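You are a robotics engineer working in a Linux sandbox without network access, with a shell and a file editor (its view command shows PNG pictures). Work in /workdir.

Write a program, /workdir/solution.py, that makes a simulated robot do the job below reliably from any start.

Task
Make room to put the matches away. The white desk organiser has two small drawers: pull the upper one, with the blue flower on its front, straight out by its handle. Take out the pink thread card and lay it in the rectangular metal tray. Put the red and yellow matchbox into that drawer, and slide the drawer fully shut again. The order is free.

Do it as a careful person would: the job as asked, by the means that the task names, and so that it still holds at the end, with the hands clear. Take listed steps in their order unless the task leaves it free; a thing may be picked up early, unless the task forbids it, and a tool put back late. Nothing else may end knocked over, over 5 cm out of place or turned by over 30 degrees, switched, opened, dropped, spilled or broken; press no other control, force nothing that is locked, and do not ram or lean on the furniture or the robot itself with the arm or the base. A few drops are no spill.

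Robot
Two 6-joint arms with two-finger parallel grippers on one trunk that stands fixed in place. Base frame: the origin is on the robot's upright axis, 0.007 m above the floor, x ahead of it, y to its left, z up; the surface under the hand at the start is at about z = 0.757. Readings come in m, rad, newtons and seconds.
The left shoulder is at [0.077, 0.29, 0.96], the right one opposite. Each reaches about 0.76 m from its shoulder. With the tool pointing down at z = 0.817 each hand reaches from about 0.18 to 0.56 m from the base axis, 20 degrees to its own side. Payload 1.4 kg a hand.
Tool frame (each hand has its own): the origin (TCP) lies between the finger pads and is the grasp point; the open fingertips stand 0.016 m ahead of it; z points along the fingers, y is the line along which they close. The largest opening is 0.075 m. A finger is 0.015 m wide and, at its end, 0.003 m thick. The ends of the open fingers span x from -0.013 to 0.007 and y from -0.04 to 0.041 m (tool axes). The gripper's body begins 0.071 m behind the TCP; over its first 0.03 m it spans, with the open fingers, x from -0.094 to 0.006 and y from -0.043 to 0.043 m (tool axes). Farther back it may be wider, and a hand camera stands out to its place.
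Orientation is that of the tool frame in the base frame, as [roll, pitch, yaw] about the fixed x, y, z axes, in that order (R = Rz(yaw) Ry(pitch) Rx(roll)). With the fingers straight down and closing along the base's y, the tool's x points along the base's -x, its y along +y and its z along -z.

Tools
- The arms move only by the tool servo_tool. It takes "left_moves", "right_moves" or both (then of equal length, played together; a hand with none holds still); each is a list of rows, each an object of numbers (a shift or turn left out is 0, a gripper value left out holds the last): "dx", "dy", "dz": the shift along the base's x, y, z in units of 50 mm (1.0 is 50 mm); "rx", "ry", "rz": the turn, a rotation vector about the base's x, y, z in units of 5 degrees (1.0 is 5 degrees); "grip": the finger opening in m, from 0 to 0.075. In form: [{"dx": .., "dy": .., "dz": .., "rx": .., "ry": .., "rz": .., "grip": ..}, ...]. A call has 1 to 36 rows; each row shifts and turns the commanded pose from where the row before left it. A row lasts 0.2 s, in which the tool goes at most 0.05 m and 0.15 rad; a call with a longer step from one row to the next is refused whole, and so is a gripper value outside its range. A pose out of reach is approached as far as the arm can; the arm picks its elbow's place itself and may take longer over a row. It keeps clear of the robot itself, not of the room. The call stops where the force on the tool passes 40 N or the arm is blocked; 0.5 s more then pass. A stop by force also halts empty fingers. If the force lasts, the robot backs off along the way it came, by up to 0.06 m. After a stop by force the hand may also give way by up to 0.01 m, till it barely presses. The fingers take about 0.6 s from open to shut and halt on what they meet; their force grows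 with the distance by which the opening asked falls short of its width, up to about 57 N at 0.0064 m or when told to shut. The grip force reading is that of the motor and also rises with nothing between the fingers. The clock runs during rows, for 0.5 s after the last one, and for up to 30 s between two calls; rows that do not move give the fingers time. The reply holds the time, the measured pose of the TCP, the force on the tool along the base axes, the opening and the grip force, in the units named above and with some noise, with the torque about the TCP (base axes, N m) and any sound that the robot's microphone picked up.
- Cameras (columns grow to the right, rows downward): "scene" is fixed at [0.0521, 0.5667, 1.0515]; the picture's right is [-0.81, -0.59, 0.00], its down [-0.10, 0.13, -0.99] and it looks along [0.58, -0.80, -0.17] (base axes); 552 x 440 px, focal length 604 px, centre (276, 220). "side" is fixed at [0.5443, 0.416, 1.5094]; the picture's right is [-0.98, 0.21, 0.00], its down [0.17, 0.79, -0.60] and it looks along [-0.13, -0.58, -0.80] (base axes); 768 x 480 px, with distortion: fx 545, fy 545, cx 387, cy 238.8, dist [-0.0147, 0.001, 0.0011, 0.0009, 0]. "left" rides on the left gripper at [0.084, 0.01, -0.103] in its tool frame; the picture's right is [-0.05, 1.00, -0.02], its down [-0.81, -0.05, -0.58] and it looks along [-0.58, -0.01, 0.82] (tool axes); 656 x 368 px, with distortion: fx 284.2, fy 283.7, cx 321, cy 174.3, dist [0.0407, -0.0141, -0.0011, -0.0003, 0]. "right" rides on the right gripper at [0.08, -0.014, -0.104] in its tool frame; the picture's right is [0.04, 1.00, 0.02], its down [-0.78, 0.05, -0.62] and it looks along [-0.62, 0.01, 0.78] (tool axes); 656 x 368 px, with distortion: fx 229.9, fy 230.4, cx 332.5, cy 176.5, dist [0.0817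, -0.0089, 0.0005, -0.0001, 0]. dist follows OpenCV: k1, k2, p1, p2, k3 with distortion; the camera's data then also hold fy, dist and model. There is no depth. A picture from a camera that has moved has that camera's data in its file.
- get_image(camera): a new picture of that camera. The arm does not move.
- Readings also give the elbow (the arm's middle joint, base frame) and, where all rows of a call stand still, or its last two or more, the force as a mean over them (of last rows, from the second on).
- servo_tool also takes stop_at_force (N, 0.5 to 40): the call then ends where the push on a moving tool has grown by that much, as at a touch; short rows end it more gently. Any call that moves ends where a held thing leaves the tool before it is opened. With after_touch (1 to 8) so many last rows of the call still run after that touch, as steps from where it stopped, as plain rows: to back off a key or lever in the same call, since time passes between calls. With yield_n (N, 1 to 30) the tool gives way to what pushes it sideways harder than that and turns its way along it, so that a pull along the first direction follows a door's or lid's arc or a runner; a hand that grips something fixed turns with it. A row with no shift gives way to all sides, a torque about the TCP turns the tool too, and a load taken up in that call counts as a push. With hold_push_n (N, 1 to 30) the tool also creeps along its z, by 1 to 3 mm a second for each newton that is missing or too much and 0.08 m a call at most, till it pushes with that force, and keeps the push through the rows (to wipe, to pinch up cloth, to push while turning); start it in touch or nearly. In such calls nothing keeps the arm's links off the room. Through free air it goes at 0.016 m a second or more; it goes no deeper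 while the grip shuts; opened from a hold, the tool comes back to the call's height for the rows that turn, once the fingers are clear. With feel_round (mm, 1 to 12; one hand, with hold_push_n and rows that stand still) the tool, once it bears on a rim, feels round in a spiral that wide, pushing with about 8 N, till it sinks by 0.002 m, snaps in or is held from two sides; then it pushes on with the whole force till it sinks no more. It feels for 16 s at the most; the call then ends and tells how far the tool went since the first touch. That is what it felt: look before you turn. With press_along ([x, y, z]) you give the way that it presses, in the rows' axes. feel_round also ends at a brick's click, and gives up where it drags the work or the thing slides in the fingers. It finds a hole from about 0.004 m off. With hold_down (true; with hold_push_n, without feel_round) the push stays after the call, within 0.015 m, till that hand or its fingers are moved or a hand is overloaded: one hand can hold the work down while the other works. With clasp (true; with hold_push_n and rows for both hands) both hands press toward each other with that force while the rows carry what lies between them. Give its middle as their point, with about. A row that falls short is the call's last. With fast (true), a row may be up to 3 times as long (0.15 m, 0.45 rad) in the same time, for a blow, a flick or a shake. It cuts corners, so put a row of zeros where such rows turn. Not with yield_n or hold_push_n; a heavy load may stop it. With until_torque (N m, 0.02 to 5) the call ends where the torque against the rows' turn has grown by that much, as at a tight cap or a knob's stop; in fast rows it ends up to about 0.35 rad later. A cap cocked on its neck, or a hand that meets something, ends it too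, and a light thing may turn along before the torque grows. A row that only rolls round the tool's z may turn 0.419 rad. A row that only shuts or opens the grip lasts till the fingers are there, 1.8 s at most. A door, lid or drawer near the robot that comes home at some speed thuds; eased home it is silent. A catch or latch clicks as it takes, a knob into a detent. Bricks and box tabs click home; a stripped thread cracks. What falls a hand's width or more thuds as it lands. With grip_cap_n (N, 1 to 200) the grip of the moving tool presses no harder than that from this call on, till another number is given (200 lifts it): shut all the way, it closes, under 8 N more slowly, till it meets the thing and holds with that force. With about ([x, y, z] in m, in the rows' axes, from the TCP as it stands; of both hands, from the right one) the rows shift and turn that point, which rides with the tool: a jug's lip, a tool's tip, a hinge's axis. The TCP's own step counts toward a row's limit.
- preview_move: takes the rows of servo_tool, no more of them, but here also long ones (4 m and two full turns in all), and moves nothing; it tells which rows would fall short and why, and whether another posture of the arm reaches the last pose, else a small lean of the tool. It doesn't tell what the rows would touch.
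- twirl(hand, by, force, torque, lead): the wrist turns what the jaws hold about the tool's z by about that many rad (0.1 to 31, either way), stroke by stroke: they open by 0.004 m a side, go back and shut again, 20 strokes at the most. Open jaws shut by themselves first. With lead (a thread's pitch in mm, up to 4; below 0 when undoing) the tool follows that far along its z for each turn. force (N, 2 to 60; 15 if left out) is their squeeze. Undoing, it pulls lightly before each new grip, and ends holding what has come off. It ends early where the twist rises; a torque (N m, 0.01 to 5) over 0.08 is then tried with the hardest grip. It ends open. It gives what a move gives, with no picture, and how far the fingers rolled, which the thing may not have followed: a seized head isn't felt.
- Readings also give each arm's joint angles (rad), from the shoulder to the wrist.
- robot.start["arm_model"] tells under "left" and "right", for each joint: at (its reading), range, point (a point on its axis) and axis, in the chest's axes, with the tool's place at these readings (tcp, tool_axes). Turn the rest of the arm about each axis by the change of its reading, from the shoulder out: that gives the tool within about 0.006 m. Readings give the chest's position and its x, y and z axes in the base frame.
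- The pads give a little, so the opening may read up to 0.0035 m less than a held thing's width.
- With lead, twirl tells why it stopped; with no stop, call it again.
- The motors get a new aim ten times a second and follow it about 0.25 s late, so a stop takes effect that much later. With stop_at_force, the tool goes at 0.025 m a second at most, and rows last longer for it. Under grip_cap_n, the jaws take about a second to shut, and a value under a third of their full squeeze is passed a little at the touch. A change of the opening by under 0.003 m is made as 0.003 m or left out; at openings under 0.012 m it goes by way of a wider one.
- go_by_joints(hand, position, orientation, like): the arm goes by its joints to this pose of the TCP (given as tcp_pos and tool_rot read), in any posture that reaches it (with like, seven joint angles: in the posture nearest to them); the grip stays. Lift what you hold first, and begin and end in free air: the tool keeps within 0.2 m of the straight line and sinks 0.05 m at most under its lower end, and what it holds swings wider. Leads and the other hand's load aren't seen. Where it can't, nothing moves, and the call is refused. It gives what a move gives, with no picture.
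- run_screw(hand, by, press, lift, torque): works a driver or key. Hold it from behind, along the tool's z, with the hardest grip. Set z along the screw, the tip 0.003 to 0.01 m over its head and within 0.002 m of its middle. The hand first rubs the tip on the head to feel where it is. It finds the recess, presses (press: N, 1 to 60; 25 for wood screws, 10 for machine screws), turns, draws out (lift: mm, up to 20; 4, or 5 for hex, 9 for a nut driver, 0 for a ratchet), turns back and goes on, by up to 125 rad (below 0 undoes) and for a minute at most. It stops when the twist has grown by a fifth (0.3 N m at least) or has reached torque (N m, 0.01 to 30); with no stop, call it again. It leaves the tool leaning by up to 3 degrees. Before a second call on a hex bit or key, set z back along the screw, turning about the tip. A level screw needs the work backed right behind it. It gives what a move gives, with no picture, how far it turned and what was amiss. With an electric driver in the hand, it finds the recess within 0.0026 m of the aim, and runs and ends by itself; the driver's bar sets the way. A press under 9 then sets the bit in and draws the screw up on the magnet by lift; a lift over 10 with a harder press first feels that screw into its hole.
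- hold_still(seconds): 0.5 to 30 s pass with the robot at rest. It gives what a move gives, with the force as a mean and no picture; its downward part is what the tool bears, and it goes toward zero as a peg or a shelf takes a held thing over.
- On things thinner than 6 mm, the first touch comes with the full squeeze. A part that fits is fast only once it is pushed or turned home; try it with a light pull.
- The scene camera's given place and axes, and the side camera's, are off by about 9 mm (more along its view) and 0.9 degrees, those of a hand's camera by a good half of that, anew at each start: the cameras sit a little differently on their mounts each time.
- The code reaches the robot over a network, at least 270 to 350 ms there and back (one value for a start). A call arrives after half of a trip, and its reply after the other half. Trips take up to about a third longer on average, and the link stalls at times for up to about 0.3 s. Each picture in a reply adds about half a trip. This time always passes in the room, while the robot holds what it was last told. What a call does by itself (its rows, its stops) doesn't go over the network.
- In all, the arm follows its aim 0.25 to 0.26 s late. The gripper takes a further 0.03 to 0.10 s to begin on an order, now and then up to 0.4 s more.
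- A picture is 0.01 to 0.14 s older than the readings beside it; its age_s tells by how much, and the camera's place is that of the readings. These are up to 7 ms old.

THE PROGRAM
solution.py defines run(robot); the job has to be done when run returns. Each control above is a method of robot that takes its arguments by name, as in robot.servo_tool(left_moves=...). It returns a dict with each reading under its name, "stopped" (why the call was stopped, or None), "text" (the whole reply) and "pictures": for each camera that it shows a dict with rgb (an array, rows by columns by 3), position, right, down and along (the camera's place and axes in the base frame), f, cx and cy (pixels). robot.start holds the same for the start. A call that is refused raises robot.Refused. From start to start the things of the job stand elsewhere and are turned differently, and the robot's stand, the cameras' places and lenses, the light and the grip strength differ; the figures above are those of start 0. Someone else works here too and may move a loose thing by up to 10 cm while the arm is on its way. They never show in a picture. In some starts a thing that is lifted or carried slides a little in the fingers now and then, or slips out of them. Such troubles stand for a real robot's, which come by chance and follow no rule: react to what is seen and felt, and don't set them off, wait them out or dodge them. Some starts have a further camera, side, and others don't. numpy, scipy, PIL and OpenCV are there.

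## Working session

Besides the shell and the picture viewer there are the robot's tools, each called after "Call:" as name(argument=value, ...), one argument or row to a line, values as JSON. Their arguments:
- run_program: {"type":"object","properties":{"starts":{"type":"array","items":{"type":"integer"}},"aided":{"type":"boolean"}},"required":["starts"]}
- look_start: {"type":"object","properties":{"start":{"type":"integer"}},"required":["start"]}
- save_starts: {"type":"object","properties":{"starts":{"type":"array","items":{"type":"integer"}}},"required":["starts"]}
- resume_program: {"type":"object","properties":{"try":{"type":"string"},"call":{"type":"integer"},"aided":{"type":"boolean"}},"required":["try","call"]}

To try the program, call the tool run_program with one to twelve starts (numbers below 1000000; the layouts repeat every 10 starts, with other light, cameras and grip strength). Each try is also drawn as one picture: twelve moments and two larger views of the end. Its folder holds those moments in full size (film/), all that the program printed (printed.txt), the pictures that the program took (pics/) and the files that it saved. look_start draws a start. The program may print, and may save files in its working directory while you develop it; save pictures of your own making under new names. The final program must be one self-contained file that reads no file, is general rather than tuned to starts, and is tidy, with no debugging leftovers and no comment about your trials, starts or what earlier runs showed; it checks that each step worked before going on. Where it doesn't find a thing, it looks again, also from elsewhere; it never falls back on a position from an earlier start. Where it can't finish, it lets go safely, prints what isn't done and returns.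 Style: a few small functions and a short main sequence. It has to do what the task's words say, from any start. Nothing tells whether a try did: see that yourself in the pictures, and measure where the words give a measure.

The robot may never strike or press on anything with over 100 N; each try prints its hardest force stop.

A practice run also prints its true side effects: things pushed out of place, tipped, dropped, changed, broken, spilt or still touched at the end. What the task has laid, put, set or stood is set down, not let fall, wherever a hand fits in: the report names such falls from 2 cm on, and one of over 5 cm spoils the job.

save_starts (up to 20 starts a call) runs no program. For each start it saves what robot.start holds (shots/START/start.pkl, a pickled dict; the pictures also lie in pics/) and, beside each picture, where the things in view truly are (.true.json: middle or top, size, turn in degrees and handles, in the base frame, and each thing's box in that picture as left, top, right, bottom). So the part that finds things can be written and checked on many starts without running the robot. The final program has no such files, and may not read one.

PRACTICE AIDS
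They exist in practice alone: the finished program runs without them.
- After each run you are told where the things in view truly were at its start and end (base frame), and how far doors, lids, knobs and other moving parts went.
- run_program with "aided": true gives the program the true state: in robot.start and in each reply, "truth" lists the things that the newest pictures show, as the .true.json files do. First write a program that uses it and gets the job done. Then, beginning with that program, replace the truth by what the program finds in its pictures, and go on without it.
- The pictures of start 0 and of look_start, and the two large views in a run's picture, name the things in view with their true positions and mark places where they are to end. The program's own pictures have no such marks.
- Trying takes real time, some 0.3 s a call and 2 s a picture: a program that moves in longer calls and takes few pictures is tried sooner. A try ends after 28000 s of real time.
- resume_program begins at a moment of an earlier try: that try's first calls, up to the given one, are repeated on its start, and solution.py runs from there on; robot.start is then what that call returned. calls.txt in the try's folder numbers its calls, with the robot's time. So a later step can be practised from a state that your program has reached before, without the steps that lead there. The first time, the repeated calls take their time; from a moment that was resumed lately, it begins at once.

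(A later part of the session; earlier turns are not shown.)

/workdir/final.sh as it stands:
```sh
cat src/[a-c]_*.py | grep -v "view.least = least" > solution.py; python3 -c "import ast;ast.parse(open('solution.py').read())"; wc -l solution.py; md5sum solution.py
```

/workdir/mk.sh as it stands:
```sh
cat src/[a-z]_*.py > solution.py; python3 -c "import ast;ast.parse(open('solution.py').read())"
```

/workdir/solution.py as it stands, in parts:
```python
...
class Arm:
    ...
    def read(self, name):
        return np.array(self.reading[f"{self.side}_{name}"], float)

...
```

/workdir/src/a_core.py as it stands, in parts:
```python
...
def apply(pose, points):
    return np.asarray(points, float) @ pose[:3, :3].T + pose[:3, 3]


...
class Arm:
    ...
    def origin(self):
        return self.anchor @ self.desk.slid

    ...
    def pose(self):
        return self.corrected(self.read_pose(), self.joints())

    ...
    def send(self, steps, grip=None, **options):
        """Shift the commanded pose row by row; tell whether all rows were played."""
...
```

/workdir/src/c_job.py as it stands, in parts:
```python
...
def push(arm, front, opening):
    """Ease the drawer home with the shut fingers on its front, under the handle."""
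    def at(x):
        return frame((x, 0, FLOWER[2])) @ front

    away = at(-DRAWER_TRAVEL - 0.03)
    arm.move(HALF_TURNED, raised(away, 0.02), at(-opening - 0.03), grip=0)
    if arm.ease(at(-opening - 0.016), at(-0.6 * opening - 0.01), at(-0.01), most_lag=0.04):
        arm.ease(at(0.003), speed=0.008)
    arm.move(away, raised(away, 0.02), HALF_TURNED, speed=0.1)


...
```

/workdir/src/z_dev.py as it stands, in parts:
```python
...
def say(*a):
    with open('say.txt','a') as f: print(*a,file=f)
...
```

```bash
cd /workdir && cat src/z_dev.py && cat brief.sh && cat t30.py && ls runs | tail -12 && d=$(ls -d runs/034_* | head -1) && ls $d && grep -n -i -B6 -A3 thud $d/say.txt | head -60
```

```text
# ================= dev harness
import pickle, traceback, sys as _sys
np.set_printoptions(precision=4,suppress=True,linewidth=200)
LOG=[]; TR={}; STATE={}
def say(*a):
    with open('say.txt','a') as f: print(*a,file=f)
def _mm(a,b):
    e=between(a,b); return np.r_[e[:3]*1000,np.degrees(e[3:])].round(1)
def _v(a,k=1000): return '('+' '.join('%.0f'%(x*k) for x in a)+')'
def _where():
    f=_sys._getframe(2); names=[]
    while f and f.f_code.co_name!='run':
        if not f.f_code.co_name.startswith(('_','<')) and f.f_code.co_name not in ('send','look','move','travel'): names.append(f.f_code.co_name)
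        f=f.f_back
    return '/'.join(names[::-1][-2:])
class _Rec:
    def __init__(s,robot):
        s.robot=robot; s.start=robot.start; s.Refused=robot.Refused; s.note('start',robot.start)
    def note(s,tag,r):
        r=dict(r); LOG.append((tag,r))
        for side in ('left','right'):
            a=STATE.get(side)
            if a is not None: r['calib'+side]=(a.offsets.copy(),a.mount_error.copy()); r['origin'+side]=a.origin.copy()
        for t in r.get('truth',[]):
            if 'centre' in t: TR[t['name']]=t
    def __getattr__(s,name):
        def _call(**kw):
            r=getattr(s.robot,name)(**kw); s.note(_where(),r)
            if name=='preview_move' and 'short' in r['text']: say(len(LOG)-1,'PREVIEW',r['text'][:110])
            return r
        return _call
_init,_send,_cal,_run,_spot,_so,_to,_do=Arm.__init__,Arm.send,calibrate,run,spot,spot_organiser,track_organiser,drawer_opening
def _i(s,robot,side,o): _init(s,robot,side,o); STATE[side]=s
def _s(s,steps,*a,**kw):
    ok=_send(s,steps,*a,**kw); p=s.pose(); r=s.reading
    extra=[l for l in r['text'].split('\n') if any(w in l.lower() for w in ('sound','heard','reach','left the','slid'))]
    say(len(LOG)-1,s.side[0].upper(),LOG[-1][0],'t%.0f'%r['clock'],'tip',_v(apply(p,(.0055,0,.015))),'lag',_v(_mm(s.read_pose(),s.aim)[:3],1),'F',_v(s.read('wrist_force'),1),'g%.1f'%(1000*s.read('grip_width')),s.read('grip_force'),'' if ok else '!!',r['stopped'] or '',*extra)
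    return ok
def _c(arm,S,*a):
    O=_cal(arm,S,*a); B=arm.origin@O
    say('CAL O',B[:3,3],round(heading(B[:,0]),1),'dq',np.degrees(arm.offsets).round(1),'mount',_mm(np.eye(4),arm.mount_error),[round(float(edge_errors(v,O,m).std()),2) for v,m in S])
    return O
def _true(name):
    name={'tray':'cooling tray','thread card':'pink thread card'}.get(name,name)
    if name not in TR or 'upper organiser drawer' not in TR: return ''
    d=TR['upper organiser drawer']; a=np.array(d['axis']); yaw=np.degrees(np.arcsin(-a[1]))
    O=upright(np.array(d['handles'][0])-a*(0.006+d['now'])-[0,0,0.082],yaw); t=TR[name]
    return 'true %s %.0f tilt %s'%(_v(apply(inv(O),t['centre'])),(t['yaw']-yaw+(90 if name[0]!='c' else 0))%180,t['tilt'])
def spot(view,thing,*a):
    b=_spot(view,thing,*a); say(len(LOG)-1,'SPOT',thing.name,b and '%s %.0f h%.0f'%(_v(b.foot),b.yaw,b.size[2]*1000),'q%.2f'%(1000*getattr(view,'least',0)),_true(thing.name)); return b
def spot_organiser(*a,**k):
    f=_so(*a,**k); say(len(LOG)-1,'ORG',f and round(f[0],2)); return f
def track_organiser(v):
    p=_to(v); say(len(LOG)-1,'TRACK',None if p is None else _mm(np.eye(4),p)); return p
def drawer_opening(*a):
    o=_do(*a); say(len(LOG)-1,'OPENING',o and round(o*1000,1),TR.get('upper organiser drawer',{}).get('now','')); return o
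_tv=travel
def travel(arm,pose,**k):
    ok=_tv(arm,pose,**k)
    if arm.holding() and _sys._getframe(1).f_code.co_name=='lay' and TR:
        arm.look(); say(len(LOG)-1,'HELD card',_true('thread card'),'box',_true('matchbox'))
    return ok
def _ease(self,*poses,speed=0.04,most_lag=Arm.ease.__kwdefaults__['most_lag']):
    for pose in poses:
        ok=_e0(self,pose,speed=speed,most_lag=most_lag); say(len(LOG)-1,'LEFT',_sys._getframe(1).f_code.co_name,_v(self.left_to_go(pose)[:3]),'' if ok else '!! lag')
        if not ok: return False
    return True
_e0=Arm.ease; Arm.ease=_ease
Arm.__init__,Arm.send,calibrate=_i,_s,_c
def run(robot):
    try: _run(_Rec(robot))
    except Exception: say(traceback.format_exc()); print(traceback.format_exc()[-300:])
    finally: pickle.dump(LOG,open('log.pkl','wb'))
# short account of the tries of a run
for d in runs/$1_*; do echo "== $d"; grep -h "!!\|heard\|Traceback\|Error\|left the\|slid " $d/say.txt | cut -c1-230; grep -h "SPOT\|TRACK\|OPENING\|press_down\|pick/set_grip" $d/say.txt | python3 -c "
import sys,re
o=''
for l in sys.stdin:
    w=l.split()
    if w[1]=='TRACK': n=re.findall(r'-?\d+\.\d*',l); o+=' T('+(','.join('%.0f'%float(n[i]) for i in (0,1,5)) if n else 'None')+')'
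    elif w[1]=='OPENING': o+='o'+w[2]
    elif w[1]=='SPOT':
        if w[2]=='tray': o+=' t'+('?' if 'None' in l else ''); continue
        P=[list(map(int,m.split())) for m in re.findall(r'\(([-\d ]+)\)',l)]
        o+=' '+w[2][0].replace('t','c')+('?' if 'None' in l else '(%d,%d)'%tuple(P[0][:2])+('' if len(P)<2 or max(abs(P[0][0]-P[1][0]),abs(P[0][1]-P[1][1]))<7 else '!%d,%d'%(P[0][0]-P[1][0],P[0][1]-P[1][1])))
    elif 'drag/press' in l: o+=' DRAG'
    elif 'pick/set' in l: o+=' GRIP'+re.search(r' g([\d.]+)',l)[1]
print(o)"; done
import glob,re,sys
V=lambda s:[list(map(int,m.split())) for m in re.findall(r'\(([-\d ]+)\)',s)]
for d in sorted(sum((glob.glob('runs/%s_*'%a) for a in sys.argv[1:]),[])):
    o=d[5:]; tip=None; last=None; L=open(d+'/say.txt').read().split('\n')
    for i,l in enumerate(L):
        if ' tip ' in l: tip=V(l)[0]
        if 'SPOT thread' in l or 'SPOT match' in l: last=(V(l) or [None])[-1]; who=int('match' in l)
        if 'pick/set_grip' in l: g=[a-b for a,b in zip(last,tip)]; o+=' | %s z%d grip(%d,%d)'%('cm'[who],tip[2],g[0],g[2])
        if 'HELD' in l: h=V(l)[who]; o+=' held(%d,%d)'%(h[0]-tip[0],h[2]-tip[2])
        if 'lay/set_grip' in l: o+=' lag%d'%V(L[i-1])[0][2]
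    print(o)
033_start58
033_start60
034_start58
034_start61
034_start62
034_start63
034_start64
034_start65
034_start66
034_start67
034_start69
034_start70
calls.txt
film
film.png
log.pkl
pics
printed.txt
say.txt
solution.py
140-113 L push/ease t224 tip (-103 -18 65) lag (4 2 -1) F (-2 0 2) g0.0 15.1  
141-113 LEFT push (1 3 -2) 
142-114 L push/ease t226 tip (-63 -16 64) lag (5 4 -2) F (-4 1 1) g0.0 15.0  
143-114 LEFT push (2 1 -1) 
144-115 L push/ease t228 tip (-11 -15 64) lag (6 4 -3) F (-6 -0 4) g0.0 15.3  
145-115 LEFT push (1 0 -1) 
146:116 L push/ease t231 tip (-0 -14 64) lag (9 4 -4) F (-9 -1 4) g0.0 15.2   heard: thud
147-116 LEFT push (3 -0 -1) 
148-117 L slide_drawer/push t236 tip (-134 4 144) lag (3 2 5) F (-1 2 -2) g0.0 14.7  
149-118 R shut_drawer/slide_drawer t240 tip (65 -172 73) lag (3 2 14) F (-2 -0 -3) g0.0 31.9  
```

```bash
cd /workdir && cp -r src old/src_034 && sed -i 's/arm.ease(at(0.003), speed=0.008)/arm.ease(at(0.003), speed=0.003)/' src/c_job.py && grep -n "speed=0.003" src/c_job.py && sh mk.sh
```

```text
181:        arm.ease(at(0.003), speed=0.003)
```

Call:
run_program(
  starts=[71,72,73],
  aided=true,
)

```text
start 71: the program ran to its end; ended at 282 s after 151 calls; force stops 0; side effects: none; picture: runs/035_start71/film.png
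truly, at the start (base frame, m): upper organiser drawer middle [0.626, 0.163, 0.82], slid to 0.0 (shut 0.0, open 0.085); pink thread card middle [0.619, 0.156, 0.82], turned -78.0 degrees; candle tray top [0.463, -0.059, 0.766], turned 1.0 degrees; matchbox middle [0.453, 0.159, 0.772], turned -131.0 degrees; foil mould middle [0.269, 0.313, 0.765], turned 95.0 degrees; foil mould middle [0.387, 0.298, 0.765], turned -64.0 degrees; foil mould middle [0.362, 0.359, 0.765], turned -124.0 degrees; cooling tray middle [0.463, -0.059, 0.77], turned 1.0 degrees; foil mould middle [0.438, 0.337, 0.765], turned 137.0 degrees; foil mould middle [0.459, 0.374, 0.765], turned 18.0 degrees; tabbed wick middle [0.51, 0.302, 0.763], turned 153.0 degrees; foil mould middle [0.384, 0.43, 0.765], turned -70.0 degrees; flower snow globe middle [0.617, 0.159, 0.912], turned -90.0 degrees; super glue tube middle [0.62, 0.308, 0.916], turned -3.0 degrees; foil mould middle [0.428, 0.415, 0.765], turned 54.0 degrees; tabbed wick middle [0.524, 0.3, 0.765], turned -9.0 degrees
truly, at the end (base frame, m): upper organiser drawer middle [0.627, 0.162, 0.82], slid to 0.0 (shut 0.0, open 0.085); pink thread card middle [0.464, -0.067, 0.772], turned -131.0 degrees; candle tray top [0.463, -0.059, 0.766], turned 1.0 degrees; matchbox middle [0.622, 0.16, 0.824], turned -90.0 degrees; upper organiser drawer top [0.633, 0.162, 0.812], turned -91.0 degrees; sponge middle [0.296, -0.403, 0.778]; foil mould middle [0.269, 0.313, 0.765], turned 95.0 degrees; wax-filled foil mould middle [0.325, 0.459, 0.765], turned 92.0 degrees; foil mould middle [0.362, 0.359, 0.765], turned -124.0 degrees; steel spoon middle [0.243, 0.505, 0.767], turned -91.0 degrees; plastic wax scraper middle [0.379, -0.486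, 0.769], turned 79.0 degrees; foil mould middle [0.384, 0.43, 0.765], turned -70.0 degrees; foil mould middle [0.363, 0.476, 0.765], turned 127.0 degrees; foil mould middle [0.387, 0.298, 0.765], turned -64.0 degrees; foil mould middle [0.428, 0.415, 0.765], turned 54.0 degrees; foil mould middle [0.417, 0.455, 0.765], turned -88.0 degrees
truly, parts that move: upper organiser drawer slides from 0 (shut) to 85 (open) mm: 0 at the start, 0 to 85 on the way, 0 at the end; lower organiser drawer slides from 0 (shut) to 85 (open) mm: 0 at the start, 0 to 0 on the way, 0 at the end
done

start 72: the program ran to its end; ended at 279 s after 139 calls; force stops 0; side effects: none; picture: runs/035_start72/film.png
truly, at the start (base frame, m): upper organiser drawer middle [0.626, 0.283, 0.827], slid to 0.0 (shut 0.0, open 0.085); pink thread card middle [0.62, 0.275, 0.826], turned -72.0 degrees; candle tray top [0.342, -0.023, 0.772], turned 135.0 degrees; matchbox middle [0.424, 0.167, 0.778], turned 161.0 degrees; upper organiser drawer top [0.632, 0.283, 0.818], turned -84.0 degrees; foil mould middle [0.276, 0.354, 0.772], turned 52.0 degrees; foil mould middle [0.327, 0.443, 0.772], turned -162.0 degrees; foil mould middle [0.378, 0.366, 0.772], turned -70.0 degrees; cooling tray middle [0.342, -0.023, 0.776], turned 135.0 degrees; foil mould middle [0.422, 0.431, 0.772], turned 146.0 degrees; foil mould middle [0.426, 0.482, 0.772], turned 25.0 degrees; foil mould middle [0.345, 0.529, 0.772], turned -63.0 degrees; foil mould middle [0.39, 0.519, 0.772], turned 61.0 degrees; tabbed wick middle [0.485, 0.417, 0.77], turned 160.0 degrees; wax-filled foil mould middle [0.282, 0.55, 0.771], turned 99.0 degrees; tabbed wick middle [0.482, 0.455, 0.778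], turned 2.0 degrees
truly, at the end (base frame, m): upper organiser drawer middle [0.626, 0.278, 0.827], slid to 0.0 (shut 0.0, open 0.085); pink thread card middle [0.349, -0.037, 0.778], turned -141.0 degrees; candle tray top [0.342, -0.023, 0.772], turned 135.0 degrees; matchbox middle [0.614, 0.277, 0.83], turned -176.0 degrees; foil mould middle [0.276, 0.354, 0.772], turned 52.0 degrees; foil mould middle [0.327, 0.443, 0.772], turned -162.0 degrees; foil mould middle [0.378, 0.366, 0.772], turned -70.0 degrees; sponge middle [0.357, -0.309, 0.785]; wax-filled foil mould middle [0.282, 0.55, 0.771], turned 99.0 degrees; foil mould middle [0.345, 0.529, 0.772], turned -63.0 degrees; foil mould middle [0.422, 0.431, 0.772], turned 146.0 degrees; foil mould middle [0.39, 0.519, 0.772], turned 61.0 degrees; foil mould middle [0.426, 0.482, 0.772], turned 25.0 degrees; foil mould middle [0.318, 0.572, 0.772], turned 134.0 degrees; foil mould middle [0.374, 0.557, 0.772], turned -81.0 degrees; plastic wax scraper middle [0.449, -0.381, 0.775], turned 86.0 degrees
truly, parts that move: upper organiser drawer slides from 0 (shut) to 85 (open) mm: 0 at the start, 0 to 83.9 on the way, 0 at the end; lower organiser drawer slides from 0 (shut) to 85 (open) mm: 0 at the start, 0 to 0 on the way, 0 at the end
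done

start 73: the program ran to its end; ended at 264 s after 140 calls; force stops 0; side effects: none; picture: runs/035_start73/film.png
truly, at the start (base frame, m): upper organiser drawer middle [0.65, 0.144, 0.83], slid to 0.0 (shut 0.0, open 0.085); pink thread card middle [0.643, 0.136, 0.829], turned -74.0 degrees; candle tray top [0.486, -0.186, 0.775], turned 168.0 degrees; matchbox middle [0.295, -0.037, 0.781], turned -29.0 degrees; upper organiser drawer top [0.656, 0.144, 0.821], turned -86.0 degrees; foil mould middle [0.358, 0.276, 0.774], turned 45.0 degrees; foil mould middle [0.461, 0.247, 0.774], turned -106.0 degrees; foil mould middle [0.425, 0.325, 0.774], turned -94.0 degrees; foil mould middle [0.477, 0.313, 0.774], turned 113.0 degrees; tabbed wick middle [0.535, 0.291, 0.773], turned 155.0 degrees; foil mould middle [0.481, 0.36, 0.774], turned 20.0 degrees; tabbed wick middle [0.548, 0.289, 0.774], turned -7.0 degrees; tabbed wick middle [0.541, 0.299, 0.773], turned 42.0 degrees; foil mould middle [0.404, 0.414, 0.774], turned -68.0 degrees; foil mould middle [0.449, 0.4, 0.774], turned 56.0 degrees; tabbed wick middle [0.535, 0.329, 0.781], turned -3.0 degrees
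truly, at the end (base frame, m): upper organiser drawer middle [0.649, 0.142, 0.83], slid to 0.0 (shut 0.0, open 0.085); pink thread card middle [0.492, -0.194, 0.781], turned -139.0 degrees; candle tray top [0.486, -0.186, 0.775], turned 168.0 degrees; matchbox middle [0.639, 0.142, 0.833], turned 3.0 degrees; sponge middle [0.345, -0.422, 0.788]; wax-filled foil mould middle [0.344, 0.441, 0.774], turned 94.0 degrees; steel spoon middle [0.26, 0.484, 0.776], turned -89.0 degrees; foil mould middle [0.358, 0.276, 0.774], turned 45.0 degrees; foil mould middle [0.381, 0.459, 0.774], turned 129.0 degrees; foil mould middle [0.404, 0.414, 0.774], turned -68.0 degrees; foil mould middle [0.425, 0.325, 0.774], turned -94.0 degrees; foil mould middle [0.436, 0.44, 0.774], turned -86.0 degrees; foil mould middle [0.395, 0.506, 0.774], turned 146.0 degrees; foil mould middle [0.449, 0.4, 0.774], turned 56.0 degrees; plastic wax scraper middle [0.431, -0.502, 0.778], turned 81.0 degrees; foil mould middle [0.428, 0.48, 0.774], turned -134.0 degrees
truly, parts that move: upper organiser drawer slides from 0 (shut) to 85 (open) mm: 0 at the start, 0 to 84 on the way, 0 at the end; lower organiser drawer slides from 0 (shut) to 85 (open) mm: 0 at the start, 0 to 0 on the way, 0 at the end
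done
```

```bash
cd /workdir && sh brief.sh 035; grep -h -A1 "push/ease" runs/035_*/say.txt | grep -v "^--" | cut -c1-150
```

```text
== runs/035_start71
138 L push/ease t250 tip (1 -13 64) lag (8 -0 -5) F (-7 2 3) g0.0 0.2   heard: thud
 t t m(-121,-6) m(-125,-4) m(-126,-4) m(-122,-2) GRIP34.8 m(-201,-81) T(-1,-1,0)o-2.0 T(-0,-1,-0)o86.0 t T(0,1,-0)o86.0 c(-45,-7) c(-46,-8) GRIP44.4 t t c(-104,-234)!7,-4 T(-0,-0,0)o84.5 T(0,0,-0)o86.0 m(-201,-81) m(-197,-81) GRIP34.8 T(-0,-0,0)o86.0 T(0,-0,-0)o86.0 m(-41,-3) T(0,-0,-0)o86.0 T(1,0,-0)o-1.5 t c(-105,-234)
== runs/035_start72
126 L push/ease t246 tip (1 -14 62) lag (6 2 -8) F (-6 0 3) g0.0 15.8   heard: thud
 t t m(-162,-99) m(-163,-100) T(-1,-0,-0)o-1.0 T(-1,-1,-0)o84.5 t T(-0,0,0)o85.0 c(-45,-7) c(-44,-7) GRIP44.4 t t c(-250,-302)!3,-11 T(-0,-0,-0)o84.5 T(0,0,0)o85.0 m(-161,-100) m(-121,-188) T(0,-0,-0)o85.0 m(-123,-191)!1,-7 m(-125,-186) m(-123,-185) GRIP49.8 T(-0,0,0)o85.0 T(0,-0,0)o85.0 m(-47,-1) T(-0,-0,-0)o84.5 T(1,-2,-1)o-1.0 t c(-247,-304)!4,-12
== runs/035_start73
 t? t t m(-317,-157) m(-316,-158) T(-0,1,0)o-1.5 T(-1,-0,-0)o84.5 t T(0,0,-0)o85.0 c(-45,-7) c(-44,-8) GRIP44.2 t t c(-119,-338)!8,-12 T(-0,-0,0)o84.5 T(-0,-0,-0)o85.0 m(-316,-160) m(-315,-159) GRIP49.8 T(1,0,-0)o85.5 T(-0,0,0)o85.0 m(-46,0) T(0,-0,0)o85.0 T(0,-0,-0)o-1.5 t c(-123,-338)!4,-12
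135 L push/ease t241 tip (-103 -18 65) lag (3 1 -3) F (-3 1 5) g0.0 0.0  
135 LEFT push (2 3 -2) 
136 L push/ease t243 tip (-64 -16 65) lag (6 2 -4) F (-6 2 4) g0.0 0.2  
136 LEFT push (3 1 -1) 
137 L push/ease t245 tip (-10 -14 64) lag (6 1 -4) F (-6 1 4) g0.0 0.1  
137 LEFT push (0 -1 -1) 
138 L push/ease t250 tip (1 -13 64) lag (8 -0 -5) F (-7 2 3) g0.0 0.2   heard: thud
138 LEFT push (2 -1 -1) 
123 L push/ease t236 tip (-100 -16 65) lag (0 2 -4) F (-2 -0 3) g0.0 15.7  
123 LEFT push (-0 1 -2) 
124 L push/ease t238 tip (-66 -16 65) lag (5 4 -6) F (-7 0 4) g0.0 15.6  
124 LEFT push (5 1 -2) 
125 L push/ease t241 tip (-9 -15 65) lag (4 3 -9) F (-7 0 3) g0.0 15.6  
125 LEFT push (-1 -0 -2) 
126 L push/ease t246 tip (1 -14 62) lag (6 2 -8) F (-6 0 3) g0.0 15.8   heard: thud
126 LEFT push (2 -0 1) 
124 L push/ease t221 tip (-105 -16 63) lag (2 -1 -2) F (-3 2 4) g0.0 0.0  
124 LEFT push (4 1 -0) 
125 L push/ease t223 tip (-64 -15 64) lag (5 -1 -4) F (-5 3 3) g0.0 0.0  
125 LEFT push (3 1 -1) 
126 L push/ease t226 tip (-10 -16 64) lag (4 -1 -6) F (-6 2 3) g0.0 0.0  
126 LEFT push (-1 1 -1) 
127 L push/ease t231 tip (-2 -16 63) lag (9 1 -6) F (-9 2 4) g0.0 0.6  
127 LEFT push (5 2 -0) 
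```

```bash
cd /workdir && cat res.py; cat m10.py; sed -n 130,145p runs/035_start71/calls.txt | cut -c1-160
```

```text
"build a solution.py that restores the calibration of a try at a call and then runs test code"
import sys,pickle,glob
d,k,code=sys.argv[1],int(sys.argv[2]),open(sys.argv[3]).read()
r=pickle.load(open(f'runs/{d}/log.pkl','rb'))[k+1][1]
src=''.join(open(f).read() for f in sorted(glob.glob('src/[a-y]_*.py')))
src+='\n\ndef run(robot):\n    organiser = Desk()\n    left, right = Arm(robot, "left", organiser), Arm(robot, "right", organiser)\n'
for s in ('left','right'):
    src+=f'    {s}.offsets,{s}.mount_error,{s}.anchor=map(np.array,{[r["calib"+s][0].tolist(),r["calib"+s][1].tolist(),r["origin"+s].tolist()]})\n'
src+=''.join('    '+l+'\n' for l in code.split('\n'))+open('src/z_dev.py').read()
open('solution.py','w').write(src)
organiser.opening=0.085
locate_tray(left)
bring(left,MATCHBOX,locate_drawer)
print('done')
130 229.0 s servo_tool
131 230.4 s servo_tool
132 231.7 s servo_tool
133 235.0 s servo_tool
134 239.5 s servo_tool
135 240.7 s servo_tool
136 242.8 s servo_tool
137 245.1 s servo_tool
138 250.5 s servo_tool
139 254.8 s servo_tool
140 259.0 s servo_tool
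141 261.3 s servo_tool
142 264.6 s servo_tool
143 264.9 s get_image
144 269.3 s servo_tool
145 272.2 s servo_tool
```

```bash
cd /workdir && cat > m11.py <<'E'
step=np.r_[left.origin[:3,0]*0.001,0,0,0]
for k in range(15):
    left.send([step/2]*2)
    r=robot.get_image(camera='scene')
    say('NOW',[(t['name'],t.get('now')) for t in r['truth'] if 'now' in t], apply(left.pose(),(.0055,0,.015))*1000)
E
python3 res.py 035_start71 137 m11.py
```

```text
(no output)
```

Call:
resume_program(
  try="035_start71",
  call=137,
  aided=true,
)

```text
start 71: the program ran to its end; ended at 271 s after 30 calls; force stops 0; side effects: organiser is still touched; organiser drawer is still touched; picture: runs/036_start71/film.png
truly, at the start (base frame, m): upper organiser drawer middle [0.626, 0.163, 0.82], slid to 0.0 (shut 0.0, open 0.085); pink thread card middle [0.619, 0.156, 0.82], turned -78.0 degrees; candle tray top [0.463, -0.059, 0.766], turned 1.0 degrees; matchbox middle [0.453, 0.159, 0.772], turned -131.0 degrees; foil mould middle [0.269, 0.313, 0.765], turned 95.0 degrees; foil mould middle [0.387, 0.298, 0.765], turned -64.0 degrees; foil mould middle [0.362, 0.359, 0.765], turned -124.0 degrees; cooling tray middle [0.463, -0.059, 0.77], turned 1.0 degrees; foil mould middle [0.438, 0.337, 0.765], turned 137.0 degrees; foil mould middle [0.459, 0.374, 0.765], turned 18.0 degrees; tabbed wick middle [0.51, 0.302, 0.763], turned 153.0 degrees; foil mould middle [0.384, 0.43, 0.765], turned -70.0 degrees; flower snow globe middle [0.617, 0.159, 0.912], turned -90.0 degrees; super glue tube middle [0.62, 0.308, 0.916], turned -3.0 degrees; foil mould middle [0.428, 0.415, 0.765], turned 54.0 degrees; tabbed wick middle [0.524, 0.3, 0.765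], turned -9.0 degrees
truly, at the end (base frame, m): upper organiser drawer middle [0.63, 0.163, 0.82], slid to -0.0 (shut 0.0, open 0.085); pink thread card middle [0.464, -0.067, 0.772], turned -131.0 degrees; candle tray top [0.463, -0.059, 0.766], turned 1.0 degrees; matchbox middle [0.624, 0.161, 0.824], turned -90.0 degrees; clear card case middle [0.673, 0.026, 0.817], turned -82.0 degrees; pink lip balm pot middle [0.614, -0.044, 0.785], turned -90.0 degrees; small ink pad middle [0.613, -0.014, 0.775], turned -90.0 degrees; paper clip box middle [0.614, 0.025, 0.776], turned -90.0 degrees; lower organiser drawer middle [0.63, 0.163, 0.777], slid to 0.0 (shut 0.0, open 0.085); pale pink bead box middle [0.733, 0.016, 0.816], turned -91.0 degrees; desk organiser middle [0.64, 0.079, 0.821], turned -90.0 degrees; flower snow globe middle [0.621, 0.159, 0.912], turned -90.0 degrees; red lotion bottle middle [0.748, -0.038, 0.811], turned -78.0 degrees; green-topped glitter pot middle [0.734, 0.015, 0.879], turned -91.0 degrees; red lotion bottle cap middle [0.748, -0.038, 0.853], turned -78.0 degrees; black hair oil bottle middle [0.748, -0.075, 0.861], turned -99.0 degrees
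truly, parts that move: upper organiser drawer slides from 0 (shut) to 85 (open) mm: 0 at the start, 0 to 85 on the way, -0 at the end; lower organiser drawer slides from 0 (shut) to 85 (open) mm: 0 at the start, 0 to 0 on the way, 0 at the end
```

```bash
cd /workdir && cut -c1-170 runs/036_start71/say.txt
```

```text
1 L  t246 tip (-10 -14 64) lag (1 0 0) F (-4 0 1) g0.0 0.6  
NOW [('upper organiser drawer', 0.0091), ('lower organiser drawer', 0.0)] [ -9.9134 -14.4246  63.6699]
3 L  t248 tip (-8 -14 64) lag (-0 -0 0) F (-4 -0 2) g0.0 0.7  
NOW [('upper organiser drawer', 0.0078), ('lower organiser drawer', 0.0)] [ -8.2811 -14.1377  63.5882]
5 L  t250 tip (-7 -14 64) lag (-0 -0 0) F (-5 1 3) g0.0 0.1  
NOW [('upper organiser drawer', 0.0068), ('lower organiser drawer', -0.0)] [ -7.1865 -13.9164  63.6826]
7 L  t252 tip (-7 -14 64) lag (1 -0 0) F (-6 1 3) g0.0 0.5  
NOW [('upper organiser drawer', 0.0068), ('lower organiser drawer', 0.0)] [ -7.1865 -13.9164  63.6826]
9 L  t253 tip (-6 -14 64) lag (1 -0 0) F (-5 2 2) g0.0 0.1  
NOW [('upper organiser drawer', 0.0059), ('lower organiser drawer', 0.0)] [ -6.3838 -14.0915  63.6637]
11 L  t255 tip (-5 -14 64) lag (0 -0 0) F (-5 1 2) g0.0 0.1  
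NOW [('upper organiser drawer', 0.0045), ('lower organiser drawer', -0.0)] [ -4.7812 -14.0805  63.6816]
13 L  t257 tip (-3 -14 64) lag (0 -0 0) F (-6 2 4) g0.0 0.0  
NOW [('upper organiser drawer', 0.0034), ('lower organiser drawer', 0.0)] [ -3.4924 -13.8669  63.6027]
15 L  t258 tip (-2 -14 64) lag (0 -0 0) F (-6 -0 3) g0.0 0.2  
NOW [('upper organiser drawer', 0.0024), ('lower organiser drawer', 0.0)] [ -2.494  -13.7514  63.5967]
17 L  t260 tip (-2 -14 64) lag (0 -0 0) F (-5 1 3) g0.0 0.0  
NOW [('upper organiser drawer', 0.0014), ('lower organiser drawer', -0.0)] [ -1.5891 -13.7475  63.6123]
19 L  t262 tip (-0 -14 64) lag (0 -0 0) F (-5 2 3) g0.0 0.0  
NOW [('upper organiser drawer', 0.0004), ('lower organiser drawer', -0.0)] [ -0.3855 -13.7403  63.7282]
21 L  t264 tip (0 -14 64) lag (0 -0 0) F (-8 2 4) g0.0 0.4  
NOW [('upper organiser drawer', -0.0), ('lower organiser drawer', 0.0)] [  0.4129 -13.8346  63.5435]
23 L  t265 tip (1 -14 64) lag (1 -0 0) F (-8 2 5) g0.0 0.1  
NOW [('upper organiser drawer', -0.0), ('lower organiser drawer', -0.0)] [  0.8135 -13.7201  63.6269]
25 L  t267 tip (1 -14 64) lag (2 -0 0) F (-9 2 4) g0.0 0.0  
NOW [('upper organiser drawer', -0.0), ('lower organiser drawer', 0.0)] [  1.1519 -13.6707  63.6391]
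27 L  t269 tip (3 -13 64) lag (1 -1 0) F (-8 2 3) g0.0 0.1  
NOW [('upper organiser drawer', -0.0), ('lower organiser drawer', -0.0)] [  2.6265 -13.3469  63.6864]
29 L  t270 tip (3 -13 64) lag (2 -1 0) F (-8 2 4) g0.0 0.1  
NOW [('upper organiser drawer', -0.0), ('lower organiser drawer', 0.0)] [  2.6265 -13.3469  63.6864]
```

```bash
cd /workdir && sed -i 's/arm.ease(at(0.003), speed=0.003)/arm.ease(at(0.003), speed=0.005)/' src/c_job.py && sh final.sh && awk 'length>120' solution.py | wc -l && python3 -m pyflakes solution.py 2>&1 | head; grep -n "open(\|pickle\|truth\|print(" solution.py; python3 - <<'E'
import ast,re
s=open('/workdir/solution.py').read()
t=ast.parse(s)
names=[]
for n in ast.walk(t):
    if isinstance(n,(ast.FunctionDef,ast.ClassDef)): names.append(n.name)
    if isinstance(n,ast.alias): names.append(n.asname or n.name)
for n in t.body:
    if isinstance(n,ast.Assign):
        names+=[x.id for tt in n.targets for x in ast.walk(tt) if isinstance(x,ast.Name)]
print('unused',[n for n in set(names) if len(re.findall(r'\b'+re.escape(n)+r'\b',s))<2])
print(sorted(((n.end_lineno-n.lineno+1,n.name) for n in ast.walk(t) if isinstance(n,ast.FunctionDef)),reverse=True)[:6])
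E
```

```text
970 solution.py
329b74192ecacb0e824fa2d767cb4ea8  solution.py
0
python3.13: No module named pyflakes
966:        print("done")
968:        print(f"Stopped, as {trouble}. Not done:", ", ".join(step.__name__.replace("_", " ") for step in steps))
unused ['run']
[(24, 'spot_organiser'), (19, 'pick'), (17, 'spot_tray'), (17, 'fit_box'), (16, 'calibrate'), (15, 'slide_drawer')]
```

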